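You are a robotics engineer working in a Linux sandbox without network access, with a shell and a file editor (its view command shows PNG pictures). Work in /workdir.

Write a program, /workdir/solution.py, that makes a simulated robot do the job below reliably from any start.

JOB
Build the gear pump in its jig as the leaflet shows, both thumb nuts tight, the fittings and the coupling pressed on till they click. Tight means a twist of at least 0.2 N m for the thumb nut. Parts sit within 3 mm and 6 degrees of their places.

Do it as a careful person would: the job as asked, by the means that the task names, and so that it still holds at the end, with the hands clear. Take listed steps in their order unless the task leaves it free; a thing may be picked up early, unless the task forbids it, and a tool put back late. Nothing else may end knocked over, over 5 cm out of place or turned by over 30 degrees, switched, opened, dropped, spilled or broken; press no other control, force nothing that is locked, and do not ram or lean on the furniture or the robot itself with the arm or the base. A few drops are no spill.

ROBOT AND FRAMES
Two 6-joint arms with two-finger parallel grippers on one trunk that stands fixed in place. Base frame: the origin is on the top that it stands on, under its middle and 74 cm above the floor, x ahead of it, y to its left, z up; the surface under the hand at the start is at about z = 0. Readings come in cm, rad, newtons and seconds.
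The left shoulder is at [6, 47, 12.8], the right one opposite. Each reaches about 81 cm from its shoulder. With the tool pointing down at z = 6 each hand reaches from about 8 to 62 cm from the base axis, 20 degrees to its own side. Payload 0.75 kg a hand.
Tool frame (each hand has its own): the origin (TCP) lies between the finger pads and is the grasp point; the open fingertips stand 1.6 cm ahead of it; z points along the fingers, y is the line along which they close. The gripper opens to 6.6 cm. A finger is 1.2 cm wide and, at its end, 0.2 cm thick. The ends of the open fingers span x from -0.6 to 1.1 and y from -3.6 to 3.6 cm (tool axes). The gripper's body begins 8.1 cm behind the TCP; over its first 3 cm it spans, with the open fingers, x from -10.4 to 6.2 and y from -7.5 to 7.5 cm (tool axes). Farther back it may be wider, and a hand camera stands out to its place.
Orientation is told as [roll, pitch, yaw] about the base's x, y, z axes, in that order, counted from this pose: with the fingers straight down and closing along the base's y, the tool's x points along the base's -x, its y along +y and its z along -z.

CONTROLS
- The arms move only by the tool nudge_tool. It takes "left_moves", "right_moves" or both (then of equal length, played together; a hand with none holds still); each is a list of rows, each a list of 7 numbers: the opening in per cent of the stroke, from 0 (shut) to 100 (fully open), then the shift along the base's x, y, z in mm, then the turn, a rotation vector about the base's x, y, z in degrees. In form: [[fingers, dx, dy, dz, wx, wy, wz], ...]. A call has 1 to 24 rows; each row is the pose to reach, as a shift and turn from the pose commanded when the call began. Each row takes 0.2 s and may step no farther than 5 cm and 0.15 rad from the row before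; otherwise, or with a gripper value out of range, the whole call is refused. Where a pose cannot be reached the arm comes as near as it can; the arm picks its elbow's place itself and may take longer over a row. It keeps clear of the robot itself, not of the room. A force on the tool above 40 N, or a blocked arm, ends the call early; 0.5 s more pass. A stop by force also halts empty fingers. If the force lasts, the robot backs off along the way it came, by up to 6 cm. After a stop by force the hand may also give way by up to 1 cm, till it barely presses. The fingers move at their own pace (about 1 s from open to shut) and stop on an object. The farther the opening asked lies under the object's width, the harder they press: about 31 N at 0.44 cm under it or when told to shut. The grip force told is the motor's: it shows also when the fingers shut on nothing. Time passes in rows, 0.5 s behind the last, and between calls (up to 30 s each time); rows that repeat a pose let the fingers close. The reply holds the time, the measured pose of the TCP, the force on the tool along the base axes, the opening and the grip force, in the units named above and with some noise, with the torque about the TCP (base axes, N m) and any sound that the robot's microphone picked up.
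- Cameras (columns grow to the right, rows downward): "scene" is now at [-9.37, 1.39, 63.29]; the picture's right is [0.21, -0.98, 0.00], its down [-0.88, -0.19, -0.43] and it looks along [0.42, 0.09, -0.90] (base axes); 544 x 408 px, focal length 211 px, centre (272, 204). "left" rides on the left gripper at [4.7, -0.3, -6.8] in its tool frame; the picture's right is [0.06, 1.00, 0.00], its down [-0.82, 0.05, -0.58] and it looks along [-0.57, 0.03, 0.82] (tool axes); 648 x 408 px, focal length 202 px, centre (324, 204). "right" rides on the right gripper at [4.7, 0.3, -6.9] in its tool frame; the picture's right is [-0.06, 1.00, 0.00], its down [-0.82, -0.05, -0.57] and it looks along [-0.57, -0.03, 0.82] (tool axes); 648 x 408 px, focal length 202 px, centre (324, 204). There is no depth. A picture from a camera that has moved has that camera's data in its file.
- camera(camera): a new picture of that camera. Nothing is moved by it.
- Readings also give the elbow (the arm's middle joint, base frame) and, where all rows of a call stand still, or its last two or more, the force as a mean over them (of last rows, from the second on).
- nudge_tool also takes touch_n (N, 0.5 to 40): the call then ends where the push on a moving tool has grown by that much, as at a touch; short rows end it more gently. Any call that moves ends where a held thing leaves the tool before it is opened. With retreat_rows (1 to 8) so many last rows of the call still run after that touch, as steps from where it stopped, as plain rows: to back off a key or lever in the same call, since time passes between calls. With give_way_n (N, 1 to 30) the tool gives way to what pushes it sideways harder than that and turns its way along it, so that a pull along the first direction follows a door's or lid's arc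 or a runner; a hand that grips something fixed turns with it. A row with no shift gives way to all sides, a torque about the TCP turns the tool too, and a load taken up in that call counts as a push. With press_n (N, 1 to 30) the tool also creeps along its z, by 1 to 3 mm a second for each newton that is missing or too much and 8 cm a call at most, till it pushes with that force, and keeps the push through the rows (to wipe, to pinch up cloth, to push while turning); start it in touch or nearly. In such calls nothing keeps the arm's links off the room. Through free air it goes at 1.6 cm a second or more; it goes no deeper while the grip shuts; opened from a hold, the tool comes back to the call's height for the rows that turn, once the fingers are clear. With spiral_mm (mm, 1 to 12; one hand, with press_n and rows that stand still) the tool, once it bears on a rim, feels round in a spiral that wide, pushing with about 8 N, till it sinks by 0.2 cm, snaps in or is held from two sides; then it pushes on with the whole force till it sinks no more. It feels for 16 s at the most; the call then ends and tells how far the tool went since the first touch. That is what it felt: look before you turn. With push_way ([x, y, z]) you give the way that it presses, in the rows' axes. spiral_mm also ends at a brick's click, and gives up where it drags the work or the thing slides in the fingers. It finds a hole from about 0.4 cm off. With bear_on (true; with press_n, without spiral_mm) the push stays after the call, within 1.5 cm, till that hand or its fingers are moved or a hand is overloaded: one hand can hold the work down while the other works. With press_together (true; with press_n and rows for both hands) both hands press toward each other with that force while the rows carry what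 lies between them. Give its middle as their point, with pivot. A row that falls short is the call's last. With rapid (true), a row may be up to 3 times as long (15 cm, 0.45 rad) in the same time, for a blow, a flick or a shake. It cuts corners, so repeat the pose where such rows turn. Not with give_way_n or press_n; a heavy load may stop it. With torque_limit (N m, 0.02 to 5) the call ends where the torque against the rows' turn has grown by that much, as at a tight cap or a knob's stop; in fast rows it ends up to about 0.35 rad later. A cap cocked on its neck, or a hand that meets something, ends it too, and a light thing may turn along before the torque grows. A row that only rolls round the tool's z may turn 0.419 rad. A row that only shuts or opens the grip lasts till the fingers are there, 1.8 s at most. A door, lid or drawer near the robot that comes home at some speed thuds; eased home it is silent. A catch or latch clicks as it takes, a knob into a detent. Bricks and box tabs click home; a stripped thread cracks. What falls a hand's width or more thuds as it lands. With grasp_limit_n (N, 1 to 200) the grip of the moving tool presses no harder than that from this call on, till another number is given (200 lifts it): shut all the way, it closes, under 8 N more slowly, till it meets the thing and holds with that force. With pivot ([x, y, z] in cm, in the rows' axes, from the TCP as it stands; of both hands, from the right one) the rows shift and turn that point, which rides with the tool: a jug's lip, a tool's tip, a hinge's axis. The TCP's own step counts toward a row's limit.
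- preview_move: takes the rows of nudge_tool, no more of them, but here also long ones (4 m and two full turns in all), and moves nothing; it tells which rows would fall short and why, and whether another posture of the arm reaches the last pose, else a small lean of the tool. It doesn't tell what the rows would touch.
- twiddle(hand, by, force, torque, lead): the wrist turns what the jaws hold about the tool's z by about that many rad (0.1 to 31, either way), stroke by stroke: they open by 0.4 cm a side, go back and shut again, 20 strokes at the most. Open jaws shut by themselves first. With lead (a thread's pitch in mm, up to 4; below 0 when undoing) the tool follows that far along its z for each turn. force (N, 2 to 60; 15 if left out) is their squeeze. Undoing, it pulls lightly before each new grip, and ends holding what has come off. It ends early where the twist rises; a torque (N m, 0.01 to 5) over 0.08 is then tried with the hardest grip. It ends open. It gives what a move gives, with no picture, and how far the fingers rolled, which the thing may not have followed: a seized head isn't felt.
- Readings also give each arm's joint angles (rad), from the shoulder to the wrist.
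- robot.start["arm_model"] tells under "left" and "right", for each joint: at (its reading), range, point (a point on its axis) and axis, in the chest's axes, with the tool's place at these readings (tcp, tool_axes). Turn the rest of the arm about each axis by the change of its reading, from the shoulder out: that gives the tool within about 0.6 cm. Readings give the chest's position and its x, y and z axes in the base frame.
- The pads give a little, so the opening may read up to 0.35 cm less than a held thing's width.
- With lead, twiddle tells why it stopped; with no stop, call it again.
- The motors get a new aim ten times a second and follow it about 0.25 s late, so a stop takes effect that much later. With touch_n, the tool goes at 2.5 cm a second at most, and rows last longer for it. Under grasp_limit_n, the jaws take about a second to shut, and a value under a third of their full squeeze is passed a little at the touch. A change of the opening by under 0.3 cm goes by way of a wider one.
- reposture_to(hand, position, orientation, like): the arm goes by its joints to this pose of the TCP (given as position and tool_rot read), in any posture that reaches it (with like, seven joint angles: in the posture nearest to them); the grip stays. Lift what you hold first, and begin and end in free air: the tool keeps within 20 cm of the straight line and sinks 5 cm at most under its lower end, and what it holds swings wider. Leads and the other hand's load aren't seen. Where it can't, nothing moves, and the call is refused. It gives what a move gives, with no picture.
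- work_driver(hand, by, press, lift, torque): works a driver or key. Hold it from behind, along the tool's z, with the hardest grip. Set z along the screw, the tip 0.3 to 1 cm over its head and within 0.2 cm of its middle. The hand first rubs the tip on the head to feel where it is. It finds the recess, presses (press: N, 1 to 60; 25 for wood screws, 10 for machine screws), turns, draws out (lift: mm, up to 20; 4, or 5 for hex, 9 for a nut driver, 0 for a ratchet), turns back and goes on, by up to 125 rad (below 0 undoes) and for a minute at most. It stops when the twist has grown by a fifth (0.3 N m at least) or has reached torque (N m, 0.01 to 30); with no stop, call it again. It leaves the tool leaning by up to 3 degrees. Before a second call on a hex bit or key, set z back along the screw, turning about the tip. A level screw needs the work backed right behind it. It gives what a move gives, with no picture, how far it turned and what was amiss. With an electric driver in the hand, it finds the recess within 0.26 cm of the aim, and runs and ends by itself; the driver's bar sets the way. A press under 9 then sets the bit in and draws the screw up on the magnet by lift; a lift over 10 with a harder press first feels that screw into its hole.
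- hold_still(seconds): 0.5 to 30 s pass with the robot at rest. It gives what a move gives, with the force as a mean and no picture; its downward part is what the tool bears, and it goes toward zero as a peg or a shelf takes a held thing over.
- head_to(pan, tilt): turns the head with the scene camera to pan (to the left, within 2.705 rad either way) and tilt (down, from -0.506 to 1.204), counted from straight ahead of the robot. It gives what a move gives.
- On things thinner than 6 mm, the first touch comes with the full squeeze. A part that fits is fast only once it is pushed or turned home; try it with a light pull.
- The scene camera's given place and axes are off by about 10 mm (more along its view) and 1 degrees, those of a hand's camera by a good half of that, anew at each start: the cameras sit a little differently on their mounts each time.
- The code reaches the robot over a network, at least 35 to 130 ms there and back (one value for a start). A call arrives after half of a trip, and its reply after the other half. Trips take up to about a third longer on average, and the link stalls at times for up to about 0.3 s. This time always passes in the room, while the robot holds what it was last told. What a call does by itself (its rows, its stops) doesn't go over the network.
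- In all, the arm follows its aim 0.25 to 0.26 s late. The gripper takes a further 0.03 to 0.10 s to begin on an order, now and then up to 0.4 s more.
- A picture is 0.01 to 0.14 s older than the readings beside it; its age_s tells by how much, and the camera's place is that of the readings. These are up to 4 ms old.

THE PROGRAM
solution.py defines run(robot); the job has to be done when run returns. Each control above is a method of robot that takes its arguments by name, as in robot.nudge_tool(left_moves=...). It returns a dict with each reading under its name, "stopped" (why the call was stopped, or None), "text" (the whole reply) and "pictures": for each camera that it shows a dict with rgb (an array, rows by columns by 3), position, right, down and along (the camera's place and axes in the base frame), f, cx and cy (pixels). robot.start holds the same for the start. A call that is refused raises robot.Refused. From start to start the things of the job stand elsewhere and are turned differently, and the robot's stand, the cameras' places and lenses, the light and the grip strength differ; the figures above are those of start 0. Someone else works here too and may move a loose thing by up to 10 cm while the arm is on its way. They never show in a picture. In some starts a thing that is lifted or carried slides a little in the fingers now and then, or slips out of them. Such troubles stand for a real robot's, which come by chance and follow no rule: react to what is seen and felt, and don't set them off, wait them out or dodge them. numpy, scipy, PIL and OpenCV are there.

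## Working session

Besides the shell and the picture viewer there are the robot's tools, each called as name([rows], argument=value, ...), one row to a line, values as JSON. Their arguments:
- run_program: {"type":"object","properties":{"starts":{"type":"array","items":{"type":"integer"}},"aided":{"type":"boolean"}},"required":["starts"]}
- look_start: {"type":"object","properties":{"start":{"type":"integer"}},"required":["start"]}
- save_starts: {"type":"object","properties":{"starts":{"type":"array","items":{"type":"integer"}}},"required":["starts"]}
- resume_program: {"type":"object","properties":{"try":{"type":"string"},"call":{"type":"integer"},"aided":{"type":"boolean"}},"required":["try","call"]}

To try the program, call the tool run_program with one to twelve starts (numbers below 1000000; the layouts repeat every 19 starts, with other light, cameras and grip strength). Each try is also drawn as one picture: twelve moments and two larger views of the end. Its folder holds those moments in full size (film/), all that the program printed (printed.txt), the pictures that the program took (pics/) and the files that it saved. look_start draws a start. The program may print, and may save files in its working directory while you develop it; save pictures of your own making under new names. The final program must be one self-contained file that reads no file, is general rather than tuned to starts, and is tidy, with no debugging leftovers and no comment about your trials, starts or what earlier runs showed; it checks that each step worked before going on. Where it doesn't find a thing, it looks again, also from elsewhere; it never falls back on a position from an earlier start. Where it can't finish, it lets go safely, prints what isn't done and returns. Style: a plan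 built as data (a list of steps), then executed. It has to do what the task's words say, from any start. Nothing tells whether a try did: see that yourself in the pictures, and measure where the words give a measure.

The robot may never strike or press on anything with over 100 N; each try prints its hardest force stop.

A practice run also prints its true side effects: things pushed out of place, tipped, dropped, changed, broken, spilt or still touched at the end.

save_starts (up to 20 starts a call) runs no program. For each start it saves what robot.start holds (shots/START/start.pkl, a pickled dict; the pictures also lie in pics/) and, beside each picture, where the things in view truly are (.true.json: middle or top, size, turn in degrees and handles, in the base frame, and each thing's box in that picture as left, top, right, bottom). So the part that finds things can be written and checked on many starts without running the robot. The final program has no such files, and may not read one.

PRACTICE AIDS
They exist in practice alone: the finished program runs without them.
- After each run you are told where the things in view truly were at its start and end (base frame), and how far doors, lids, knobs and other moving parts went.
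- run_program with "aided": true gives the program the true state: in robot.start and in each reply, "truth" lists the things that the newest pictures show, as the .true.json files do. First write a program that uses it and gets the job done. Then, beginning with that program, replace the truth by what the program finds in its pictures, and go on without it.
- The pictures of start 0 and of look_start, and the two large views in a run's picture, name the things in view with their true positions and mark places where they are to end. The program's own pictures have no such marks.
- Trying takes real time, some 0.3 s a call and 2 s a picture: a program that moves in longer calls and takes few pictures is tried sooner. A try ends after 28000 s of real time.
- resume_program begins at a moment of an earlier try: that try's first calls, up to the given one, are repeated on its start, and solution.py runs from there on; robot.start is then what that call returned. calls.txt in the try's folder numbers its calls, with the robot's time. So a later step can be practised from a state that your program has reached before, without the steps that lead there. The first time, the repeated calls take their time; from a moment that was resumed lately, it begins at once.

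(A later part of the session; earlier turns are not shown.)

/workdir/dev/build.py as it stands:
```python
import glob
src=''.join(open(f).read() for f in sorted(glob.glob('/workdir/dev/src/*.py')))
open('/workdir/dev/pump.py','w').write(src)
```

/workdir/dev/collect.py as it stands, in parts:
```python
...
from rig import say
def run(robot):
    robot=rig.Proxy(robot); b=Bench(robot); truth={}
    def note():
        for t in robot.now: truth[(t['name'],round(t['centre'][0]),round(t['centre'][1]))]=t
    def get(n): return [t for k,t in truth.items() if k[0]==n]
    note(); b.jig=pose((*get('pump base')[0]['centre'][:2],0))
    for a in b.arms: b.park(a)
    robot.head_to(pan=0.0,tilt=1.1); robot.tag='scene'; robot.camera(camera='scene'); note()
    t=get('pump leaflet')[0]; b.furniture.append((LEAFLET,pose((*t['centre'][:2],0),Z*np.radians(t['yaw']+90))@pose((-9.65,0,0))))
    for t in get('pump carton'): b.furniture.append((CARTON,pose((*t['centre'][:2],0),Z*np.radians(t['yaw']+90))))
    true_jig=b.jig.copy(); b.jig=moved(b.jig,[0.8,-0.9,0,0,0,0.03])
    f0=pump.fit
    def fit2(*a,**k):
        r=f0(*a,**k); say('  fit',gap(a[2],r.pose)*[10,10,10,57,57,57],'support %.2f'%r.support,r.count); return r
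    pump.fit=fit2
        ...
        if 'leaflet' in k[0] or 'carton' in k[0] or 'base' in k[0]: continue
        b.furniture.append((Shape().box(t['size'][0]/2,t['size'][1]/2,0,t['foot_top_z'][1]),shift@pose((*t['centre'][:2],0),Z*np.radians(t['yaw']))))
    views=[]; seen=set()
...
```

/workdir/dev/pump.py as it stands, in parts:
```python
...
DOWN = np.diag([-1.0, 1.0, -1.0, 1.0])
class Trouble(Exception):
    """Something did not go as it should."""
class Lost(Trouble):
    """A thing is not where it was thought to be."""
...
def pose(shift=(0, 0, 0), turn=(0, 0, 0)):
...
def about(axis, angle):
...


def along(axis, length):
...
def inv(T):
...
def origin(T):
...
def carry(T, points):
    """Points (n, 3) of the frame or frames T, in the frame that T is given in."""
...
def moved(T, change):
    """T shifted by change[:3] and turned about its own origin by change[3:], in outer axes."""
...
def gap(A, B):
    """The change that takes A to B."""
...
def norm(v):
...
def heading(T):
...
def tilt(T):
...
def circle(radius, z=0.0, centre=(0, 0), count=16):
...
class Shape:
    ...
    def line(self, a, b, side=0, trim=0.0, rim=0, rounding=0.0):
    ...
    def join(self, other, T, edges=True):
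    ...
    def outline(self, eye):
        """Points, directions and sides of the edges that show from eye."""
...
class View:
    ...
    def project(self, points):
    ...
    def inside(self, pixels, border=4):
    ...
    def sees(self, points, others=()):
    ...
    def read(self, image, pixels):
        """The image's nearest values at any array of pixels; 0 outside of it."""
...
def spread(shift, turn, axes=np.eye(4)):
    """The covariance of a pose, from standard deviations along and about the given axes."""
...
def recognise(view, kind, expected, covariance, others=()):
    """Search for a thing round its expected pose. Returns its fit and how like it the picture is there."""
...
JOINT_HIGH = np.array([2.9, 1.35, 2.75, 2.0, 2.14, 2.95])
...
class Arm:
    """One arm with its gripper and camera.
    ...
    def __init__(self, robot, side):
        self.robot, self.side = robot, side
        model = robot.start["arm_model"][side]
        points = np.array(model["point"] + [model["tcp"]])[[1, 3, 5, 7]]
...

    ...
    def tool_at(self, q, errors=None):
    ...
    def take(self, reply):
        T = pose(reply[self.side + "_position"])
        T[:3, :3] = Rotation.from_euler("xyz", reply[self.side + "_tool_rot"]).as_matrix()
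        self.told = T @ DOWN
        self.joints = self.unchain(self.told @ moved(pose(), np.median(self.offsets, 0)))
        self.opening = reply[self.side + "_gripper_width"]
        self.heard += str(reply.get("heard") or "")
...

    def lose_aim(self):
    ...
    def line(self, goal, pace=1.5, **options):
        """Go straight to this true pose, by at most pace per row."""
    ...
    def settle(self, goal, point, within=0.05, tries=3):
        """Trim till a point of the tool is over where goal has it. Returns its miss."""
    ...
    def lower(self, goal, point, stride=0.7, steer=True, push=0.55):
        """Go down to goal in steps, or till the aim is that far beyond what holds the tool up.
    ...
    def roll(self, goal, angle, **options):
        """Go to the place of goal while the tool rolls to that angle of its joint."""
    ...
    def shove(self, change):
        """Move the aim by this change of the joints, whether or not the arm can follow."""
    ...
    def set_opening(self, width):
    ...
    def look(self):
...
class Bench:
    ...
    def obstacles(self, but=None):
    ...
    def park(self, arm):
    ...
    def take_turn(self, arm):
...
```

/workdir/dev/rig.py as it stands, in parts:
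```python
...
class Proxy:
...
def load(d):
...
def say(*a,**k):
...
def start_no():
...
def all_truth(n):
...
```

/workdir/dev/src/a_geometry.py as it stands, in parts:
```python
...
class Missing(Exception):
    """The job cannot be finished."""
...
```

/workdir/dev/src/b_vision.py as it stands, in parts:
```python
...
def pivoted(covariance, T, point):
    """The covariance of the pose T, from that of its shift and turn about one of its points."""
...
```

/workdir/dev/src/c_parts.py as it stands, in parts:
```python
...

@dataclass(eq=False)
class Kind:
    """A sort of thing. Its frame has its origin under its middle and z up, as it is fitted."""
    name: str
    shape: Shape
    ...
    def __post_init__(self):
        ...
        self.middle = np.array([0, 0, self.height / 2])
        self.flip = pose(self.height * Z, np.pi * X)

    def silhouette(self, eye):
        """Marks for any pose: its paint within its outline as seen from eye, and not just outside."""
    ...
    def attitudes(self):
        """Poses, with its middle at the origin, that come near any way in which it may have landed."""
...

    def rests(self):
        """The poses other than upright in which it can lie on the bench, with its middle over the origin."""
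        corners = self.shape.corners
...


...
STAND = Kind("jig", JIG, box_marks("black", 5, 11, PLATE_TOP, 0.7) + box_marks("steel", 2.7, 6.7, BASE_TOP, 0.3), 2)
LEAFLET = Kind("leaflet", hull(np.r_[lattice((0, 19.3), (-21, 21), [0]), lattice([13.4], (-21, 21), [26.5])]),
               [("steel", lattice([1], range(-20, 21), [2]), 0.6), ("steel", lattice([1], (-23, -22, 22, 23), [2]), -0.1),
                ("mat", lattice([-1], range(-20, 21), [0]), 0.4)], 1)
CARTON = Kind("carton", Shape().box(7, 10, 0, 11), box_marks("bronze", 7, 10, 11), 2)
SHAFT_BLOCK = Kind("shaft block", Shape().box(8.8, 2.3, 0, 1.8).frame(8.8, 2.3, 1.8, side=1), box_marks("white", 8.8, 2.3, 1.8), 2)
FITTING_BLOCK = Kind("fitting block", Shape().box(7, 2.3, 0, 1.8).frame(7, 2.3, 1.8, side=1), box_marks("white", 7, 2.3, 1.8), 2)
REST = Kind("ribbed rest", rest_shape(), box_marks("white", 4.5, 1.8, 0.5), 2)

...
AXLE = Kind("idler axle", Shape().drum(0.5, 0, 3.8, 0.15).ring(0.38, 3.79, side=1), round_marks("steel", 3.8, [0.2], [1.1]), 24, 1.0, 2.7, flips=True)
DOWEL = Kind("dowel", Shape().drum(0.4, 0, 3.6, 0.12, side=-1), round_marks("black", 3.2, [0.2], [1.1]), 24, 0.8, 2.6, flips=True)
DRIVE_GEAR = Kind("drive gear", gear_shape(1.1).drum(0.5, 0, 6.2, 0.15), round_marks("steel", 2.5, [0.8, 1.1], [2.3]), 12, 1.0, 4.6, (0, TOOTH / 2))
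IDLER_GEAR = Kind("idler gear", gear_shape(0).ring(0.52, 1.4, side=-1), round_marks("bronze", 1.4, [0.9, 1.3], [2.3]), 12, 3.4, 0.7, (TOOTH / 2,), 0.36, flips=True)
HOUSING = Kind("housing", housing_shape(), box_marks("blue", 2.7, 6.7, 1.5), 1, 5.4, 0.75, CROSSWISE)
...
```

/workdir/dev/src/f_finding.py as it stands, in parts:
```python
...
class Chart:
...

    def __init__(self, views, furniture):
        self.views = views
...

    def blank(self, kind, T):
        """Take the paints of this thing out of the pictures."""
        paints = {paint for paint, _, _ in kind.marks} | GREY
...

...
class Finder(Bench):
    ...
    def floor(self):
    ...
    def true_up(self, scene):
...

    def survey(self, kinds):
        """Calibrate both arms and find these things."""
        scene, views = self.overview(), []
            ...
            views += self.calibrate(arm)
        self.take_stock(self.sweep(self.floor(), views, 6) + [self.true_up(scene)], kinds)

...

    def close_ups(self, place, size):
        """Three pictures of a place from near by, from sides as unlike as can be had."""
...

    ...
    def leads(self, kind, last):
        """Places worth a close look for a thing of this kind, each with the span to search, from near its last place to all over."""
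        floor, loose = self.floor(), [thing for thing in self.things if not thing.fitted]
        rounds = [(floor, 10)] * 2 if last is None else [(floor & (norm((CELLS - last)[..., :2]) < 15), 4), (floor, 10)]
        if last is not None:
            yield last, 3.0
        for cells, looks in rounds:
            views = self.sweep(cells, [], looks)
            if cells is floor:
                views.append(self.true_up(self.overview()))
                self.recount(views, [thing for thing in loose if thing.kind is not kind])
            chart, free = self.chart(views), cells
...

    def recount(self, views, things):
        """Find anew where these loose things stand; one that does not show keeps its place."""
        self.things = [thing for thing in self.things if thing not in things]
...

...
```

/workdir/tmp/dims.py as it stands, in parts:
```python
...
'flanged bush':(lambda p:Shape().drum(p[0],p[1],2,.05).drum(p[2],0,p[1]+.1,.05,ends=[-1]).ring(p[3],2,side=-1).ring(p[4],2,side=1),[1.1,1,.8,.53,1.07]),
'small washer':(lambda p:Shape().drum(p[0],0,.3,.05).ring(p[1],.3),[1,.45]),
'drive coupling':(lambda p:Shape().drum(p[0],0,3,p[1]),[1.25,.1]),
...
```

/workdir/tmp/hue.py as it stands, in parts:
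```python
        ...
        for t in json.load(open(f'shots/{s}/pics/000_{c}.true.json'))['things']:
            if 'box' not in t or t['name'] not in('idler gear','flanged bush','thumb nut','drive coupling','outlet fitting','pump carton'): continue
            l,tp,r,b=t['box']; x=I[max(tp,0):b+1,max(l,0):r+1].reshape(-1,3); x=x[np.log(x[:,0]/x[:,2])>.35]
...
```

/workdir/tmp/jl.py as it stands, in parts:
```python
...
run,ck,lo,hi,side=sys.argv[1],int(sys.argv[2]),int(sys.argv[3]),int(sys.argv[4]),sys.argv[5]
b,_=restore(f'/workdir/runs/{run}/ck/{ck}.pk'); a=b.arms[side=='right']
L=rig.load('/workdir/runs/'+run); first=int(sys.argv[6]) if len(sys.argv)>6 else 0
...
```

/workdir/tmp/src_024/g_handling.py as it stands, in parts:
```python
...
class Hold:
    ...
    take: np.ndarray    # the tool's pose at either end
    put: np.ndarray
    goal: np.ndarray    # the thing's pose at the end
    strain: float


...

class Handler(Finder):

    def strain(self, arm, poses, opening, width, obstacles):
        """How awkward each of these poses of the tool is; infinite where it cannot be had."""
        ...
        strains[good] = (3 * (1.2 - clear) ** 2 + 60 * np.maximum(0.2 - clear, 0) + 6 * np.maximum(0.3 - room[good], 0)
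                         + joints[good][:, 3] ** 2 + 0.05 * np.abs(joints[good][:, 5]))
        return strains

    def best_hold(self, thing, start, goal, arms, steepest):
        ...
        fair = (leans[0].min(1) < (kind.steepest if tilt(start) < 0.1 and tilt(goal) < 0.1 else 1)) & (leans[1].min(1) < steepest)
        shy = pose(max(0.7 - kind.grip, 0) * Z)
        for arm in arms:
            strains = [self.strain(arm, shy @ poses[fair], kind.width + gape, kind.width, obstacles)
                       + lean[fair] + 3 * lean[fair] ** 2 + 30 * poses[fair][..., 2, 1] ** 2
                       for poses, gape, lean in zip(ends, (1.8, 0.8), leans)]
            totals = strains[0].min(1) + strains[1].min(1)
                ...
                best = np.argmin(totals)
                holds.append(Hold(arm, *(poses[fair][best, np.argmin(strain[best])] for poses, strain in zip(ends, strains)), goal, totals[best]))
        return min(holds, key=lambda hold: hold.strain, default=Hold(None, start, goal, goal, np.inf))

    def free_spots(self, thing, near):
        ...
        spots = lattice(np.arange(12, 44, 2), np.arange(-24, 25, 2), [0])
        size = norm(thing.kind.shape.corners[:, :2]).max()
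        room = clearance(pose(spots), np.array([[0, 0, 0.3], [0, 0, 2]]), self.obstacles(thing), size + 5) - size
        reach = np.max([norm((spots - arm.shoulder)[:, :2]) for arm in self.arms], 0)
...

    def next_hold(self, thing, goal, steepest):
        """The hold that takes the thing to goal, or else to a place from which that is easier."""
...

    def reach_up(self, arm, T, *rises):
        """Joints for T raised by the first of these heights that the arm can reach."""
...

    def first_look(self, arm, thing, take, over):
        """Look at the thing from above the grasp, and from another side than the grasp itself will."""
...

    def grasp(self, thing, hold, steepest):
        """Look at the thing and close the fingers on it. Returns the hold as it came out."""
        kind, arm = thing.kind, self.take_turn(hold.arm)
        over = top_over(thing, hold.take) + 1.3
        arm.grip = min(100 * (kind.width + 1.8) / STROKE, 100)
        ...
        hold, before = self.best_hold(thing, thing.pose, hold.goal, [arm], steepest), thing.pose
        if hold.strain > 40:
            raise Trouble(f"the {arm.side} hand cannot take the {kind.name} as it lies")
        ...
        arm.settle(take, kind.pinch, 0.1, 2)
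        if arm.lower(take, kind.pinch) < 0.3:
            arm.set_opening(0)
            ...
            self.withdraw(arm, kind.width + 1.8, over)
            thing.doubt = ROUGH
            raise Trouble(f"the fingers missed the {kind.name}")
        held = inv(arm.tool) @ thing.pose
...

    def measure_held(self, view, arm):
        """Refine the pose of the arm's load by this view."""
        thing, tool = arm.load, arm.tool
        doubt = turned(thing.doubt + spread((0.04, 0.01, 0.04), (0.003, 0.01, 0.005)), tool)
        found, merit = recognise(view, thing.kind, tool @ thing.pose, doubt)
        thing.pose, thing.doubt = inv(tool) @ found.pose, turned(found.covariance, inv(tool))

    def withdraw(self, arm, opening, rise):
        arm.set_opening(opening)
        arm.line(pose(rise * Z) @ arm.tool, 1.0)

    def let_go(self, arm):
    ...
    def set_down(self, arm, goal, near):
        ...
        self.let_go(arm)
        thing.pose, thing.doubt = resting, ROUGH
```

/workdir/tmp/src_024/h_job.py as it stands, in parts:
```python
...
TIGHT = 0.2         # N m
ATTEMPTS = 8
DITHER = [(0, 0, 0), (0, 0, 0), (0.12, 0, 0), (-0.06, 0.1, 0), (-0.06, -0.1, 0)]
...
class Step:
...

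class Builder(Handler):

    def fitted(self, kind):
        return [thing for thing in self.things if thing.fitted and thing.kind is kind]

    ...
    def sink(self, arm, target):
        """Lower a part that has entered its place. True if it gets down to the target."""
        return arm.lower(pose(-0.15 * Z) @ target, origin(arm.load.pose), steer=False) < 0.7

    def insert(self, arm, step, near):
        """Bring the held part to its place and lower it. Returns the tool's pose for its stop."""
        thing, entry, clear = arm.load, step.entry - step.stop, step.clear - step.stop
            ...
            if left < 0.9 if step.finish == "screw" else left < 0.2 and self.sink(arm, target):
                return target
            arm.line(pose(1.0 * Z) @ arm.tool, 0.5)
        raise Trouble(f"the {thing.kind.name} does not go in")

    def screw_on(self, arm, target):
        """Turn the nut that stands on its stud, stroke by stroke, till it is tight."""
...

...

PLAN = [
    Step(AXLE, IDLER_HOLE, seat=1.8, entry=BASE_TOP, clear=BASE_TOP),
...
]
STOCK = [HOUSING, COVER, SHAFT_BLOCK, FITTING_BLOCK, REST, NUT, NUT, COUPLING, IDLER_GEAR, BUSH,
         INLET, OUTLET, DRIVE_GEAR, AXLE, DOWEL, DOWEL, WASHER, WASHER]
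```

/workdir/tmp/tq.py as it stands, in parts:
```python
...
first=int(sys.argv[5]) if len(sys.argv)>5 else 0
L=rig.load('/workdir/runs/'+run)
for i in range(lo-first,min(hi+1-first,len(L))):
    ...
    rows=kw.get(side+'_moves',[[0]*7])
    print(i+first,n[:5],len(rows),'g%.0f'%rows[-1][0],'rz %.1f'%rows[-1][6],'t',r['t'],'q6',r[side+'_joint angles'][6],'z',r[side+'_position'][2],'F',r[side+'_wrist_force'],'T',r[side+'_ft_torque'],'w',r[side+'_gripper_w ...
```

```bash
cd /workdir; cat > tmp/sub.py <<'E'
def sub(p,*pairs):
    p='/workdir/dev/src/'+p; s=open(p).read()
    for a,b in pairs:
        assert s.count(a)==1,(p,a,s.count(a))
        s=s.replace(a,b)
    open(p,'w').write(s)
def cut(p,a,b,new):
    p='/workdir/dev/src/'+p; s=open(p).read()
    i=s.index(a); j=s.index(b,i) if b else len(s)
    open(p,'w').write(s[:i]+new+s[j:])
E
PYTHONPATH=tmp python - <<'E'
from sub import *
sub('f_finding.py',('''"""Find anew where these loose things stand; one that does not show keeps its place."""''','''"""Find anew where these loose things stand."""'''),
('''    def survey(self, kinds):
        """Calibrate both arms and find these things."""''','''    def survey(self):
        """Calibrate both arms and find what stands on the bench."""'''),
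('''[self.true_up(scene)], kinds)''','''[self.true_up(scene)], STOCK)'''))
open('dev/src/c_parts.py','a').write('''STOCK = [HOUSING, COVER, SHAFT_BLOCK, FITTING_BLOCK, REST, NUT, NUT, COUPLING, IDLER_GEAR, BUSH,
         INLET, OUTLET, DRIVE_GEAR, AXLE, DOWEL, DOWEL, WASHER, WASHER]     # the easiest to tell come first
''')
sub('g_handling.py',
('''    put: np.ndarray
    goal: np.ndarray    # the thing's pose at the end
''','''    put: np.ndarray
    start: np.ndarray   # the thing's pose at either end
    goal: np.ndarray
'''),
('''class Handler(Finder):
''','''class Handler(Finder):
    setbacks = 0        # with each of them, other ways to turn the hand are favoured
'''),
('''+ joints[good][:, 3] ** 2 + 0.05 * np.abs(joints[good][:, 5]))''','''+ joints[good][:, 3] ** 2 + 0.05 * np.abs(joints[good][:, 5])
                         + 0.5 * min(self.setbacks, 2) * (1 + np.cos(2 * joints[good][:, 5] + 2.4 * self.setbacks)))'''),
('''        shy = pose(max(0.7 - kind.grip, 0) * Z)
''','''        shies = along(Z, [0, max(0.5 - kind.grip, 0)])
'''),
('''for poses, gape, lean in zip(ends, (1.8, 0.8), leans)]''','''for poses, shy, gape, lean in zip(ends, shies, (1.8, 0.8), leans)]'''),
('''holds.append(Hold(arm, *(poses[fair][best, np.argmin(strain[best])] for poses, strain in zip(ends, strains)), goal, totals[best]))''',
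'''take, put = (poses[fair][best, np.argmin(strain[best])] for poses, strain in zip(ends, strains))
                holds.append(Hold(arm, take, put, start, goal, totals[best]))'''),
('''Hold(None, start, goal, goal, np.inf)''','''Hold(None, start, goal, start, goal, np.inf)'''),
('''        size = norm(thing.kind.shape.corners[:, :2]).max()
''','''        size = thing.kind.radius
'''))
cut('g_handling.py','    def next_hold(','    def reach_up(','''    def next_hold(self, thing, goal):
        """The hold that takes the thing to goal, or else to a place from which that is easier."""
        kind = thing.kind
        starts = [thing.pose] + [thing.pose @ kind.flip] * int(kind.flips and tilt(thing.pose) > 1.3)
        options = [(hold.strain, hold) for hold in (self.best_hold(thing, start, goal, self.arms, kind.steepest) for start in starts)]
        if min(strain for strain, _ in options) > RELAY:
            yaws = about(Z, np.arange(4) * np.pi / 2)
            stances = (yaws @ kind.rests()[0]) if tilt(thing.pose) > 2.0 else yaws[:4 if kind.turns == 1 else 1]
            for T in (pose(self.free_spots(thing, origin(thing.pose)))[:, None] @ stances).reshape(-1, 4, 4):
                onward = self.best_hold(thing, T, goal, self.arms, kind.steepest).strain if tilt(T) < 0.1 else 0
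                firsts = [self.best_hold(thing, start, T, self.arms, 1.0) for start in starts]
                options += [(first.strain + RELAY - 2 + min(onward, 30), first) for first in firsts]
        least, best = min(options, key=lambda option: option[0])
        if least > 80:
            raise Lost(thing, "lies where no hand can take it")
        return best

''')
sub('g_handling.py',
('''        kind, arm = thing.kind, self.take_turn(hold.arm)
''','''        kind, arm, thing.pose = thing.kind, self.take_turn(hold.arm), hold.start
'''),
('''        if hold.strain > 40:''','''        if hold.strain > 70:'''),
('''        if arm.lower(take, kind.pinch) < 0.3:''','''        if arm.lower(take, kind.pinch) < 0.4:'''),
('''            thing.doubt = ROUGH
            raise Trouble(f"the fingers missed the {kind.name}")''','''            raise Lost(thing, "was missed by the fingers")'''),
('''        """Refine the pose of the arm's load by this view."""
        thing, tool = arm.load, arm.tool
        doubt = turned(thing.doubt + spread((0.04, 0.01, 0.04), (0.003, 0.01, 0.005)), tool)
        found, merit = recognise(view, thing.kind, tool @ thing.pose, doubt)
''','''        """Refine the pose of the arm's load by this view, allowing that it may have slid."""
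        thing, tool = arm.load, arm.tool
        creep = spread((0.04, 0.01, 0.04), (0.003, 0.01, 0.005))
        slide = pivoted(spread((0.35, 0.02, 0.35), (0.02, 0.15, 0.02)), thing.pose, thing.kind.grip * Z)
        firm, slid = (recognise([view], thing.kind, tool @ thing.pose, turned(thing.doubt + more, tool)) for more in (creep, slide))
        found = slid if slid.merit > firm.merit + 0.12 else firm
'''),
('''        arm.line(pose(rise * Z) @ arm.tool, 1.0)
''','''        self.rise(arm, rise)
'''),
('''    def first_look(''','''    def rise(self, arm, height):
        """Go straight up, as far as the arm can."""
        arm.line(arm.tool_at(self.reach_up(arm, arm.tool, *np.linspace(height, 0.2, 8))), 0.9)

    def first_look('''),
('''        thing.pose, thing.doubt = resting, ROUGH
''','''        thing.pose, thing.doubt = resting, spread((0.25, 0.25, 0.1), 0.02)

    def put_aside(self, arm):
        """Lift the arm's load clear and put it on a free part of the bench."""
        thing, kind = arm.load, arm.load.kind
        foot = origin(arm.tool @ thing.pose)
        self.rise(arm, np.clip(9.5 - foot[2], 1, 8) if norm(foot - origin(self.jig)) < 14 else 2)
        stances = about(Z, np.arange(16) * np.pi / 8)[:, None] @ np.array([pose()] + (kind.rests() if kind.turns > 2 else []))
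        goals = (pose(self.free_spots(thing, foot))[:, None] @ stances.reshape(-1, 4, 4)).reshape(-1, 4, 4)
        tools = goals @ inv(thing.pose)
        best = np.argmin(self.strain(arm, tools, kind.width + 0.8, kind.width, self.obstacles()) + 5 * tilt(goals))
        self.set_down(arm, goals[best], tools[best])
'''))
sub('h_job.py',
('''class Builder(Handler):
''','''class Builder(Handler):
    fast = False        # whether the present step's part has clicked or got tight
    turned = 0.0        # how far it has been screwed on
'''),
('''        return arm.lower(pose(-0.15 * Z) @ target, origin(arm.load.pose), steer=False) < 0.7
''','''        foot = origin(arm.load.pose)
        depth = origin((arm.tool - target) @ pose(foot))[2]
        return arm.lower(pose(-(depth + 0.15) * Z) @ arm.tool, foot) < 0.7
'''))
cut('h_job.py','    def screw_on(','PLAN = [','''    def tighten(self, arm):
        """Turn on by small steps. True once the nut bears a twist well over the one asked for."""
        twists = [0.0]
        while len(twists) < 20 and arm.joints[5] < JOINT_HIGH[5] - 0.04:
            arm.shove(np.r_[np.zeros(5), 0.03])
            twists.append(arm.reply[arm.side + "_ft_torque"][2])
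            if min(twists[-2:]) > 1.8 * TIGHT:
                return True
        return len(twists) > 10 and np.median(twists[-5:]) > 1.4 * TIGHT

    def screw_on(self, arm):
        """Turn the nut that stands on its stud, stroke by stroke. True once it is tight."""
        centre, begun = origin(arm.tool @ pose(NUT.pinch)), self.turned
        while self.turned < TURNING:
            start = arm.joints[5]
            if not arm.roll(SWEEP, 0.14, torque_limit=TIGHT) and self.tighten(arm):
                return True
            self.turned += max(arm.joints[5] - start, 1)
            arm.set_opening(NUT.width + 1.1)
            arm.roll(-SWEEP, 0.4, rapid=True)
            goal = pose(centre - min(LEAD * (self.turned - begun + SWEEP), 0.7) * Z, Z * heading(arm.tool @ DOWN)) @ DOWN @ pose(-NUT.pinch)
            arm.lower(goal, NUT.pinch, 0.3)
            arm.settle(goal, NUT.pinch, 0.1, 2)
            arm.set_opening(0)
        return False

    def press_home(self, arm):
        """Press ever harder on the held part. True once it clicks."""
        def clicked():
            return "snap" in arm.heard or "click" in arm.heard
        bend, count = arm.bend(4, origin(arm.load.pose)), 0
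        while count < (2 if clicked() else 7):
            count += 1
            if not arm.shove(bend):
                return clicked()
        arm.shove(-count * bend)
        return clicked()

    def offset(self, thing, step):
        """How far the thing is beside the step's seat, and how far above it."""
        miss, corners = inv(self.place_of(step, step.seat)) @ thing.pose, thing.kind.shape.corners
        aside = norm(carry(miss, thing.kind.middle[None])[0, :2]) + max(tilt(miss) - 0.08, 0) * 3
        return aside, (carry(miss, corners) - corners)[:, 2].max()

    def accept(self, thing, step):
        """Count the thing as fitted if it sits in the step's seat."""
        aside, above = self.offset(thing, step)
        thing.fitted = aside < 0.3 and above < (0.5 if self.fast else 0.35) and (self.fast or step.finish == "rest")
        if thing.fitted:
            seat = self.place_of(step, step.seat)
            thing.pose = seat @ about(Z, heading(inv(seat) @ thing.pose) if thing.kind.turns == 12 else 0.0)
        return thing.fitted

    def check(self, arm, thing, step):
        """See that the part that was let go sits in its place."""
        view, seat = arm.look(), self.place_of(step, step.seat)
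        shift = self.sight_jig(view, arm) @ inv(self.jig)
        seat = shift @ seat @ about(Z, heading(inv(seat) @ thing.pose) if thing.kind.turns == 12 else 0.0)
        seated, left = (recognise([view], thing.kind, T, thing.doubt, self.obstacles(thing)) for T in (seat, thing.pose))
        found = left if left.merit > seated.merit + 0.1 else seated
        thing.pose = inv(shift) @ found.pose
        if found.merit < 0.45 or not self.accept(thing, step):
            raise Lost(thing, "is not seen in its seat")

    def part_for(self, step):
        loose = [thing for thing in self.things if thing.kind is step.kind and not thing.fitted]
        seat = origin(self.place_of(step, step.seat))
        return min(loose, key=lambda thing: norm(origin(thing.pose) - seat)) if loose else self.search(step.kind)

    def attempt(self, step):
        """Take the step's part one stage further. True once it is fitted."""
        thing, goal = self.part_for(step), self.place_of(step, step.stop)
        if self.accept(thing, step):
            return True
        aside, above = self.offset(thing, step)
        threaded = step.finish == "screw" and aside < 0.3 and above < step.entry - step.seat + 0.3 and self.turned < TURNING
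        hold = self.best_hold(thing, thing.pose, goal, self.arms, step.kind.steepest) if threaded else self.next_hold(thing, goal)
        hold = self.grasp(thing, hold, step.kind.steepest if hold.goal is goal else 1.0)
        arm = hold.arm
        if not threaded:
            arm.heard, self.turned = "", 0.0
            self.rise(arm, 2.5 + max(step.clear - thing.pose[2, 3], 0) * 0)
            if hold.goal is not goal:
                self.set_down(arm, hold.goal, hold.put)
                return False
            self.insert(arm, step, hold.put)
        try:
            self.fast = step.finish != "rest" and {"screw": self.screw_on, "press": self.press_home}[step.finish](arm)
        finally:
            self.let_go(arm)
        self.check(arm, thing, step)
        return True

    def recover(self, step, trouble):
        """Empty the hands, and find the thing again that was lost."""
        if isinstance(trouble, Lost):
            thing = trouble.thing
            for arm in self.arms:
                if arm.load is thing:
                    self.let_go(arm)
            self.things = [other for other in self.things if other is not thing]
            self.search(thing.kind, origin(thing.pose @ pose(thing.kind.middle)), [self.place_of(step, step.seat), thing.pose])
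        for arm in self.arms:
            if arm.load:
                self.put_aside(arm)

    def carry_out(self, step):
        """Fit the step's part, whatever goes amiss on the way."""
        self.fast, self.turned, self.setbacks, trouble = False, 0.0, 0, None
        for _ in range(ATTEMPTS):
            try:
                if trouble:
                    self.recover(step, trouble)
                trouble = None
                if self.attempt(step):
                    return
            except (Trouble, self.robot.Refused) as error:
                print(f"Fitting the {step.kind.name}: {error}.")
                trouble, self.setbacks = error, self.setbacks + 1
        raise Missing(f"the {step.kind.name} could not be fitted")

    def stand_down(self):
        """Put down what is held and take both hands away."""
        for arm in self.arms:
            if arm.load:
                with suppress(Trouble, self.robot.Refused):
                    self.put_aside(arm)
            with suppress(Trouble, self.robot.Refused):
                if arm.load:
                    self.let_go(arm)
                self.park(arm)


''')
cut('h_job.py','STOCK = [',None,'''

def run(robot):
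    builder, done = Builder(robot), 0
    try:
        builder.survey()
        for step in PLAN:
            builder.carry_out(step)
            done += 1
        print("The pump is built.")
    except Exception as error:
        print(f"Stopped: {error}. Not fitted: {', '.join(step.kind.name for step in PLAN[done:])}.")
    builder.stand_down()
''')
sub('h_job.py',('''ATTEMPTS = 8''','''TURNING = 60        # a nut that is not tight after so many rad is not on its thread
ATTEMPTS = 10'''),
('''            self.rise(arm, 2.5 + max(step.clear - thing.pose[2, 3], 0) * 0)
''','''            self.lift(arm)
'''),
('''        """Bring the held part to its place and lower it. Returns the tool's pose for its stop."""''','''        """Bring the held part to its place and lower it to its stop."""'''),
('''                return target
''','''                return
'''))
sub('g_handling.py',
('''        """Lift the arm's load clear and put it on a free part of the bench."""
        thing, kind = arm.load, arm.load.kind
        foot = origin(arm.tool @ thing.pose)
        self.rise(arm, np.clip(9.5 - foot[2], 1, 8) if norm(foot - origin(self.jig)) < 14 else 2)
''','''        """Put the arm's load on a free part of the bench."""
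        self.lift(arm)
        thing, kind, foot = arm.load, arm.load.kind, origin(arm.tool @ arm.load.pose)
'''),
('''    def first_look(''','''    def lift(self, arm):
        """Raise the arm's load off its footing; from the pump, above all that stands there."""
        corners = carry(inv(self.jig) @ arm.tool @ arm.load.pose, arm.load.kind.shape.corners)
        on_pump = (np.abs(corners.mean(0)[:2]) < (3.5, 7.5)).all()
        self.rise(arm, max(9 - corners[:, 2].min(), 1) if on_pump else 2.5)

    def first_look('''))
E
python dev/build.py; python -c "
import sys; sys.path.insert(0,'dev')
from pump import *
for k in STOCK[5:]: print(k.name,[round(float(np.degrees(tilt(T)))) for T in k.rests()],len(k.attitudes()))
"; ls shots | head -30
```

```text
thumb nut [69, 92] 62
thumb nut [69, 92] 62
coupling [92] 62
idler gear [92] 39
bush [74] 62
inlet fitting [80, 92] 62
outlet fitting [74, 92] 62
drive gear [40, 92, 109] 64
idler axle [92] 37
dowel [92] 37
dowel [92] 37
washer [] 37
washer [] 37
0
1
10
11
12
13
14
15
16
17
18
2
3
4
5
6
7
8
9
```

```bash
cd /workdir; PYTHONPATH=tmp python - <<'E'
from sub import *
cut('c_parts.py','\n    def rests(','\n\n@dataclass(eq=False)\nclass Thing','')
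sub('c_parts.py',('''        self.flip = pose(self.height * Z, np.pi * X)
''','''        self.flip = pose(self.height * Z, np.pi * X)
        self.lying = pose(self.radius * Z, np.pi / 2 * Y) @ pose(-self.middle)
'''))
sub('g_handling.py',
('''            stances = (yaws @ kind.rests()[0]) if tilt(thing.pose) > 2.0 else yaws[:4 if kind.turns == 1 else 1]
''','''            stances = np.r_[yaws[:4 if kind.turns == 1 else 1], yaws[:4 * (tilt(thing.pose) > 1.7)] @ kind.lying]
'''),
('''if tilt(T) < 0.1 else 0
''','''if tilt(T) < 0.1 else 2 * RELAY
'''),
('''np.array([pose()] + (kind.rests() if kind.turns > 2 else []))''','''np.array([pose(), kind.lying][:1 + (kind.turns > 2)])'''))
sub('f_finding.py',('''        rounds = [(floor, 10)] * 2 if last is None else [(floor & (norm((CELLS - last)[..., :2]) < 15), 4), (floor, 10)]
        if last is not None:
            yield last, 3.0
''','''        rounds = [(floor, 10)] * 2
        if last is not None:
            rounds.insert(0, (floor & (norm((CELLS - last)[..., :2]) < 15), 4))
            yield last, 3.0
'''),
('''        floor, loose = self.floor(), [thing for thing in self.things if not thing.fitted]
''','''        floor = self.floor()
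'''),
('''[thing for thing in loose if thing.kind is not kind]''','''[thing for thing in self.things if not thing.fitted and thing.kind is not kind]'''))
E
python dev/build.py
cat > dev/harness.py <<'E'
"""Development harness: logging, checkpoints, overlays."""
import sys,os,pickle,time,traceback,resource; sys.path.insert(0,'/workdir/dev')
os.environ.setdefault('OPENBLAS_NUM_THREADS','1')
import pump, rig
from pump import *
from rig import say
cv2.setNumThreads(1)
PINCH=np.array([0.3,0,1.55])
MM=np.array([10,10,10,57.3,57.3,57.3])
def f(v): return '['+' '.join('%.1f'%x for x in np.ravel(v))+']'
KINDS={'idler axle':AXLE,'dowel':DOWEL,'drive gear':DRIVE_GEAR,'idler gear':IDLER_GEAR,'gear housing':HOUSING,'pump cover':COVER,'small washer':WASHER,'flanged bush':BUSH,'thumb nut':NUT,'inlet fitting':INLET,'outlet fitting':OUTLET,'drive coupling':COUPLING,'shaft block':SHAFT_BLOCK,'fitting block':FITTING_BLOCK,'ribbed rest':REST}
NAME={id(k.shape):k.name for k in KINDS.values()}
class S: robot=None; nfit=0; draw=True; b=None; quiet=0; views=None; seen={}
def overlay(v,shape,T,label,others=(),pad=10):
    S.nfit+=1
    pts=shape.outline(origin(inv(T)@v.camera))[0]; w=carry(T,pts); px=v.project(w); ok=v.sees(w,others)
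    ins=v.inside(px)
    if not ins.any() or not S.draw: return
    lo,hi=px[ins].min(0),px[ins].max(0); u=np.round((lo+hi)/2); r=int(max(hi-lo)*.6)+pad
    im=cv2.resize(cv2.getRectSubPix(v.rgb[:,:,::-1].copy(),(2*r,2*r),tuple(u+.5)),(380,380),interpolation=cv2.INTER_CUBIC)
    for q,o in zip(px,ok): cv2.circle(im,tuple(np.round(((q-u-.5+r)*190/r-.5)).astype(int).tolist()),1 if o else 0,(0,255,0) if o else (0,0,255),-1)
    im=im[::-1,::-1].copy(); cv2.putText(im,f'{S.nfit} '+label,(4,16),0,0.55,(0,255,255),1); os.makedirs('fits',exist_ok=True); cv2.imwrite('fits/%03d.jpg'%S.nfit,im,[1,92])
def wrap(cls,name,after,before=None):
    g=getattr(cls,name)
    def w(*a,**k):
        if before: before(*a,**k)
        r=g(*a,**k); after(r,*a,**k); return r
    setattr(cls,name,w)
def base_true():
    if not hasattr(S,'base'): S.base=np.array([t for t in rig.all_truth(rig.start_no()).values() if t['name']=='pump base'][0]['centre'])
    return S.base
def vs(kind,T):
    """Believed against true."""
    c=carry(T,kind.middle[None])[0]+(base_true()-origin(S.b.jig))*[1,1,0]
    ts=[t for t in getattr(S.robot,'now',[]) if KINDS.get(t['name']) is kind]
    if not ts: return 'true ?'
    t=min(ts,key=lambda t:norm(c-t['centre']))
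    return f"err {f(10*(c-t['centre']))} tilt {57.3*tilt(T):.0f}/{t['tilt']}"
def install(robot):
    S.robot=robot
    wrap(Bench,'__init__',lambda r,b,*a: setattr(S,'b',b))
    def onfit(r,views,shape,expected,cov,start=None,reaches=None,others=()):
        if sys._getframe(2).f_code.co_name=='recognise': return
        n=NAME.get(id(shape),'jig' if shape.solids else 'fingers')
        overlay(views[-1],shape,r.pose,f'{n} {r.support:.2f}',others)
        say(f'  #{S.nfit} c{robot.n} fit {n} {f(gap(expected,r.pose)*MM)} sup {r.support:.2f} n{r.count}')
    def onrec(r,views,kind,expected,cov,others=()):
        if S.quiet: return
        overlay(views[-1],kind.shape,r.pose,f'{kind.name} {r.merit:.2f}',others)
        who=sys._getframe(2); who=(who.f_back if who.f_code.co_name=='<genexpr>' else who); who=(who.f_back if who.f_code.co_name=='best_of' else who).f_code.co_name
        say(f'  #{S.nfit} c{robot.n} {who} {kind.name} {f(gap(expected,r.pose)*MM)} n{r.count} merit {r.merit:.2f} {vs(kind,r.pose)}')
    wrap(pump,'fit',onfit); wrap(pump,'recognise',onrec)
    wrap(Finder,'close_ups',lambda r,*a: setattr(S,'views',r))
    def oninspect(r,b,kind,place,span,likely):
        S.quiet=0
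        for v in S.views: overlay(v,kind.shape,r.pose,f'{kind.name} {r.merit:.2f}',b.obstacles(),30)
        say(f'  #{S.nfit} c{robot.n} INSPECT {kind.name} at {f(place)} -> {f(origin(r.pose))} merit {r.merit:.2f} sup {r.support:.2f} n{r.count} {vs(kind,r.pose)} cpu {time.process_time():.0f}')
    def preinspect(b,*a):
        S.quiet=1; S.last=pickled((b,a))
    wrap(Finder,'inspect',oninspect,preinspect)
    def onups(r,b,*a):
        os.makedirs('insp',exist_ok=True)
        open(f'insp/{robot.n}.pk','wb').write(pickled((S.last,[(dict(rgb=v.rgb,f=v.focal,cx=v.centre[0]+.5,cy=v.centre[1]+.5),v.camera,v.blockers) for v in r],getattr(robot,'now',[]))))
    wrap(Finder,'close_ups',onups)
    wrap(Arm,'settle',lambda r,a,*x,**k: say(f'  c{robot.n} settle {f(r*MM)}'))
    wrap(Arm,'line',lambda r,a,goal,*x,**k: (not r) and say(f'  c{robot.n} line {f(gap(goal@pose(PINCH),a.tool@pose(PINCH))*MM)} z {origin(a.tool@pose(PINCH))[2]:.2f} F {f(a.reply[a.side+"_wrist_force"])} w {a.opening} CUT'))
    wrap(Arm,'set_opening',lambda r,a,w,**k: w==0 and say(f'  c{robot.n} shut -> {a.opening} {a.reply[a.side+"_finger_force"]}N'))
    wrap(Builder,'accept',lambda r,b,thing,step: b.offset(thing,step)[0]<1.5 and (say('  accept',r,'%.2f %.2f'%b.offset(thing,step)),tell(b,thing.kind)))
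    wrap(Builder,'screw_on',lambda r,b,arm: say('  SCREWED',r,'%.1f'%b.turned,arm.heard))
    def ontight(r,b,arm): say('  TIGHTEN',r,' '.join('%.3f:%.2f'%x for x in S.tw)); S.tw=None
    S.tw=None
    wrap(Builder,'tighten',ontight,lambda b,arm: setattr(S,'tw',[(arm.joints[5],arm.reply[arm.side+'_ft_torque'][2])]))
    wrap(Arm,'shove',lambda r,a,c: S.tw and S.tw.append((a.joints[5],a.reply[a.side+'_ft_torque'][2])))
    wrap(Builder,'press_home',lambda r,b,arm: say('  PRESSED',r,arm.heard,f(arm.reply[arm.side+'_wrist_force'])))
    def ontake(r,a,reply):
        extra={k:v for k,v in reply.items() if not k.startswith(('left_','right_','chest','head','right joints','left joints')) and not k.startswith('stopped in') and k not in('t','text','pictures','truth','arm_model','stops so far') and v}
        if extra: say(f'  c{robot.n} !',str(extra)[:170])
    wrap(Arm,'take',ontake)
    def onhold(h,b,thing,*a,**k):
        if sys._getframe(2).f_code.co_name in('grasp','attempt'): say('  hold',thing.kind.name,f(origin(h.start)),'->',f(origin(h.goal)),h.arm and h.arm.side,round(float(h.strain),1),'leans',round(float(180-57.3*tilt(h.take))),round(float(180-57.3*tilt(h.put))),'yaws',round(float(57.3*heading(h.take))),round(float(57.3*heading(h.put))))
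    wrap(Handler,'best_hold',onhold); wrap(Handler,'next_hold',onhold)
    wrap(Arm,'lower',lambda r,a,goal,p,*x,**k: say(f'  c{robot.n} lower {f(gap(goal@pose(p),a.tool@pose(p))*MM)} z {origin(a.tool@pose(p))[2]:.2f} F {f(a.reply[a.side+"_wrist_force"])} w {a.opening}'))
    wrap(Chart,'spot',lambda r,c,k,*a,**kw: say(f'  spot {k.name} {r[0]:.2f} {f(origin(r[1]))} {57.3*heading(r[1]):.0f}'))
    wrap(Builder,'carry_out',lambda *a: None,lambda b,step: save(b,f'{PLAN.index(step) if step in PLAN else "?"} {step.kind.name}'))
    def onrecover(b,step,trouble):
        say(f'TROUBLE c{robot.n}',trouble); save(b,'recover')
        if not isinstance(trouble,Trouble): say(''.join(traceback.format_exception(trouble)))
    wrap(Builder,'recover',lambda *a: None,onrecover)
    wrap(Builder,'stand_down',lambda r,b: (robot.camera(camera='scene'),save(b,'end'),say('rss',resource.getrusage(0).ru_maxrss//1000)))
    for name in('survey','carry_out'):
        def guard(g):
            def w(*a):
                try: return g(*a)
                except Exception: say('FATAL',traceback.format_exc()); raise
            return w
        setattr(Builder,name,guard(getattr(Builder,name)))
class Saver(pickle.Pickler):
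    def persistent_id(s,o):
        if o is S.robot: return 'robot'
        if o is ROUGH: return 'rough'
        if isinstance(o,Kind): return 'k:'+o.name
class Loader(pickle.Unpickler):
    def persistent_load(s,i): return S.robot if i=='robot' else ROUGH if i=='rough' else next(k for k in [*KINDS.values(),LEAFLET,CARTON,STAND] if 'k:'+k.name==i)
def pickled(o):
    import io; s=io.BytesIO(); Saver(s).dump(o); return s.getvalue()
def unpickled(d):
    import io; return Loader(io.BytesIO(d)).load()
def save(b,tag):
    os.makedirs('ck',exist_ok=True); Saver(open(f'ck/{S.robot.n}.pk','wb')).dump((b,tag)); say(f'== c{S.robot.n} {tag} t {max(a.reply["t"] for a in b.arms):.0f} cpu {time.process_time():.0f} {time.strftime("%H:%M")}')
def restore(path): return Loader(open(path,'rb')).load()
def tell(b,kind):
    base=base_true()
    for t in getattr(S.robot,'now',[]):
        if KINDS.get(t['name']) is kind and norm(np.array(t['centre'][:2])-base[:2])<8: say('  TRUTH',t['name'],f(np.array(t['centre'][:2])-base[:2]),'z',t['foot_top_z'],'yaw',t['yaw'],'tilt',t['tilt'])
def main(robot):
    robot=rig.Proxy(robot); install(robot); pump.run(robot)
E
cat > solution.py <<'E'
import sys; sys.path.insert(0,'/workdir/dev')
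import harness
def run(robot): harness.main(robot)
E
cat > dev/fake.py <<'E'
"""A kinematic stand-in to smoke-test code paths offline: arms follow exactly, pictures come from a logged run."""
import sys,os; sys.path.insert(0,'/workdir/dev')
from harness import *
class Fake:
    class Refused(Exception): pass
    def __init__(s,run):
        s.L=rig.load('/workdir/runs/'+run); s.start=s.L[0][2]; s.n=0; s.t=0
        s.arms={h:Arm(s,h) for h in('left','right')}; s.T={h:a.told.copy() for h,a in s.arms.items()}; s.w={h:6.6 for h in s.arms}; s.held=None
    def reply(s):
        r=dict(s.start,stopped=None,t=s.t); r.pop('pictures')
        for h,T in s.T.items():
            r[h+'_position']=list(origin(T)); r[h+'_tool_rot']=list(Rotation.from_matrix((T@DOWN)[:3,:3]).as_euler('xyz')); r[h+'_gripper_width']=s.w[h]
        return r
    def nudge_tool(s,**k):
        for h in s.T:
            rows=k.get(h+'_moves')
            if rows:
                assert len(rows)<=24; R=np.array(rows); P=np.r_[s.T[h][None],moved(s.T[h],np.c_[R[:,1:4]/10,np.radians(R[:,4:])])]
                g=gap(P[:-1],P[1:]); m=3 if k.get('rapid') else 1
                assert norm(g[:,:3]).max()<=5*m and norm(g[:,3:]).max()<=.15*m,g
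                s.T[h]=P[-1]; s.w[h]=max(rows[-1][0]*.066,s.held or 0) ; s.t+=.5+.2*len(rows)
        return s.reply()
    def reposture_to(s,**k): return s.reply()
    head_to=reposture_to
    def camera(s,camera):
        p=dict(s.start['pictures'][camera])
        if camera!='scene':
            C=s.T[camera]@s.arms[camera].told_mount; p.update(position=origin(C),right=C[:3,0],down=C[:3,1],along=C[:3,2])
        return {'pictures':{camera:p}}
def staged(run,ck):
    os.makedirs('/workdir/tmp/fk_'+run.split('_')[1],exist_ok=True); os.chdir('/workdir/tmp/fk_'+run.split('_')[1])
    fake=Fake(run); robot=rig.Proxy(fake); install(robot)
    b,_=restore(f'/workdir/runs/{run}/ck/{ck}.pk'); S.b=b; b.random=np.random.default_rng(0)
    for a in b.arms: a.offsets=[np.zeros(6)]; a.take(fake.reply()); a.lose_aim()
    return b,fake
E
cat > tmp/t1.py <<'E'
import sys; sys.path.insert(0,'/workdir/dev')
from fake import *
b,fake=staged('024_start3',358)
t=time.time()
try: b.search(NUT,np.array([30,-15,5.]),[b.place_of(PLAN[10],6)])
except Missing as e: print(e)
print(time.time()-t,resource.getrusage(0).ru_maxrss//1000)
E
python tmp/t1.py; cut -c1-180 tmp/fk_start3/dbg.txt | grep -v spot
```

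```text
the thumb nut is nowhere to be seen
202.40892243385315 427
  #3 c9 INSPECT thumb nut at [30.0 -15.0 5.0] -> [32.0 -14.3 0.3] merit 0.21 sup 0.21 n382 err [-67.3 25.6 -3.3] tilt 62/0 cpu 25
  #4 c43 fit jig [1.4 1.3 -17.5 0.1 0.5 -0.1] sup 0.98 n374
  #7 c49 INSPECT thumb nut at [29.2 -10.2 0.0] -> [28.8 -11.4 1.3] merit 0.24 sup 0.29 n402 err [-99.9 34.9 6.5] tilt 62/0 cpu 47
  #10 c56 INSPECT thumb nut at [37.5 -22.2 0.0] -> [37.6 -21.3 1.3] merit 0.16 sup 0.21 n372 err [-30.7 27.9 7.0] tilt 61/0 cpu 61
  #11 c82 fit jig [1.4 1.3 -17.5 0.1 0.5 -0.1] sup 0.98 n374
  #14 c89 INSPECT thumb nut at [25.2 -44.0 0.0] -> [23.7 -43.7 0.8] merit 0.27 sup 0.19 n211 err [-171.8 -195.0 1.1] tilt 67/0 cpu 79
  #17 c98 INSPECT thumb nut at [26.4 -6.9 0.0] -> [27.7 -9.7 5.8] merit 0.25 sup 0.27 n383 err [-99.2 70.9 49.5] tilt 76/0 cpu 137
  #20 c107 INSPECT thumb nut at [26.3 5.1 0.0] -> [28.6 6.7 7.3] merit 0.25 sup 0.21 n339 err [-86.4 223.4 56.6] tilt 111/0 cpu 203
```

```bash
cd /workdir; cat > tmp/t2.py <<'E'
import sys; sys.path.insert(0,'/workdir/dev')
from fake import *
b,fake=staged('024_start3',358)
def rec(views,kind,T,cov,others=()): return Fit(T,cov*.2,cov,1,100,1.2)
pump.recognise=rec
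t=time.time()
for step,tl in ((PLAN[12],90),(PLAN[10],180),(PLAN[14],90)):
    kind=step.kind; th=b.part_for(step); fake.held=kind.width-.1
    th.pose=pose(origin(th.pose)*[1,1,0])@about(Z,1.0)@(kind.lying if tl==90 else kind.flip); th.doubt=spread(.1,.02)
    for i in range(4):
        try:
            if b.attempt(step): break
        except Trouble as e: say('T',e); break
    print(time.time()-t,fake.t)
th=b.part_for(PLAN[13]); fake.held=1.2; h=b.grasp(th,b.next_hold(th,b.place_of(PLAN[13],4.8)),.53); b.stand_down()
print(resource.getrusage(0).ru_maxrss//1000)
E
python tmp/t2.py; cut -c1-180 tmp/fk_start3/dbg.txt | grep -E "hold|^T|SCREW|PRESS|accept"; grep -A8 -m1 "shut -> 2.56" tmp/fk_start3/dbg.txt | head -0; grep -B8 SCREWED tmp/fk_start3/dbg.txt
```

```text
1.5235927104949951 0
8.459344148635864 280.30000000000024
11.619562864303589 347.89999999999964
191
T the inlet fitting lies where no hand can take it
  hold thumb nut [38.0 -15.8 2.4] -> [13.2 -10.0 1.3] right 6.7 leans 45 45 yaws -78 0
  hold thumb nut [38.0 -15.8 2.4] -> [13.2 -10.0 1.3] right 6.7 leans 45 45 yaws -78 0
  hold thumb nut [13.2 -10.0 1.3] -> [16.0 -6.0 0.0] right 11.6 leans 40 52 yaws -11 -150
  hold thumb nut [13.2 -10.0 1.3] -> [16.0 -6.0 0.0] right 11.6 leans 40 52 yaws -11 -150
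  hold thumb nut [16.0 -6.0 -0.0] -> [26.3 4.5 6.7] left 0.1 leans 0 0 yaws 105 120
  hold thumb nut [16.0 -6.0 -0.0] -> [26.3 4.5 6.7] left 0.1 leans 0 0 yaws 105 120
  SCREWED False 64.5 
  accept False 0.00 0.00
T the thumb nut is not seen in its seat
  hold coupling [24.7 -24.0 1.2] -> [12.0 -10.0 0.0] right 5.7 leans 45 45 yaws -123 30
  hold coupling [24.7 -24.0 1.2] -> [12.0 -10.0 0.0] right 5.7 leans 45 45 yaws -123 30
  hold coupling [12.0 -10.0 0.0] -> [26.3 0.7 6.9] right 0.0 leans 0 0 yaws -105 -105
  hold coupling [12.0 -10.0 0.0] -> [26.3 0.7 6.9] right 0.0 leans 0 0 yaws -105 -105
  PRESSED False  [0.6 -0.2 0.6]
  accept False 0.00 0.00
T the coupling is not seen in its seat
  hold outlet fitting [9.5 -23.5 0.0] -> [28.1 -0.9 4.8] right 1.6 leans 7 7 yaws -105 135
  c136 settle [0.0 0.4 1.5 -1.0 0.2 0.0]
  c137 shut -> 2.56 0.0N
  c141 lower [-0.0 -0.4 -1.5 1.0 -0.2 -0.0] z 7.22 F [-0.5 0.6 -0.2] w 3.7600000000000007
  c143 settle [0.0 0.4 1.5 -1.0 0.2 0.0]
  c144 shut -> 2.56 0.0N
  c148 lower [-0.0 -0.4 -1.5 1.0 -0.2 -0.0] z 7.22 F [-0.5 0.6 -0.2] w 3.7600000000000007
  c150 settle [0.0 0.4 1.5 -1.0 0.2 0.0]
  c151 shut -> 2.56 0.0N
  SCREWED False 64.5 
```

```bash
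cd /workdir; PYTHONPATH=tmp python - <<'E'
from sub import *
sub('g_handling.py',
('''yaws[:4 * (tilt(thing.pose) > 1.7)]''','''yaws[:4 * (tilt(thing.pose) > 0.6 and kind.turns > 2)]'''),
('''                onward = self.best_hold(thing, T, goal, self.arms, kind.steepest).strain if tilt(T) < 0.1 else 2 * RELAY
''','''                if tilt(T) < 0.1:
                    onward = self.best_hold(thing, T, goal, self.arms, kind.steepest).strain
                else:
                    onward = self.best_hold(thing, T, pose(origin(T) * [1, 1, 0]), self.arms, 1.0).strain + RELAY + 3
'''),
('''min(onward, 30)''','''onward'''))
E
python dev/build.py; python tmp/t2.py; cut -c1-180 tmp/fk_start3/dbg.txt | grep -E "hold|^T|SCREW|PRESS|accept" | head -8
```

```text
17.88789176940918 87.00000000000003
32.805487871170044 364.9999999999998
42.08621025085449 433.49999999999915
191
  hold inlet fitting [40.2 2.4 0.6] -> [10.4 -10.0 0.6] right 39.1 leans 37 22 yaws -111 180
  hold inlet fitting [40.2 2.4 0.6] -> [10.4 -10.0 0.6] right 39.1 leans 37 22 yaws -111 180
  hold inlet fitting [10.4 -10.0 0.6] -> [12.0 -10.0 0.0] right 7.1 leans 45 45 yaws 0 -105
  hold inlet fitting [10.4 -10.0 0.6] -> [12.0 -10.0 0.0] right 7.1 leans 45 45 yaws 0 -105
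  hold inlet fitting [12.0 -10.0 0.0] -> [24.5 -0.9 4.8] right 0.5 leans 0 0 yaws -105 -135
  hold inlet fitting [12.0 -10.0 0.0] -> [24.5 -0.9 4.8] right 0.5 leans 0 0 yaws -105 -135
  PRESSED False  [0.6 -0.2 0.6]
  accept False 0.00 0.00
```

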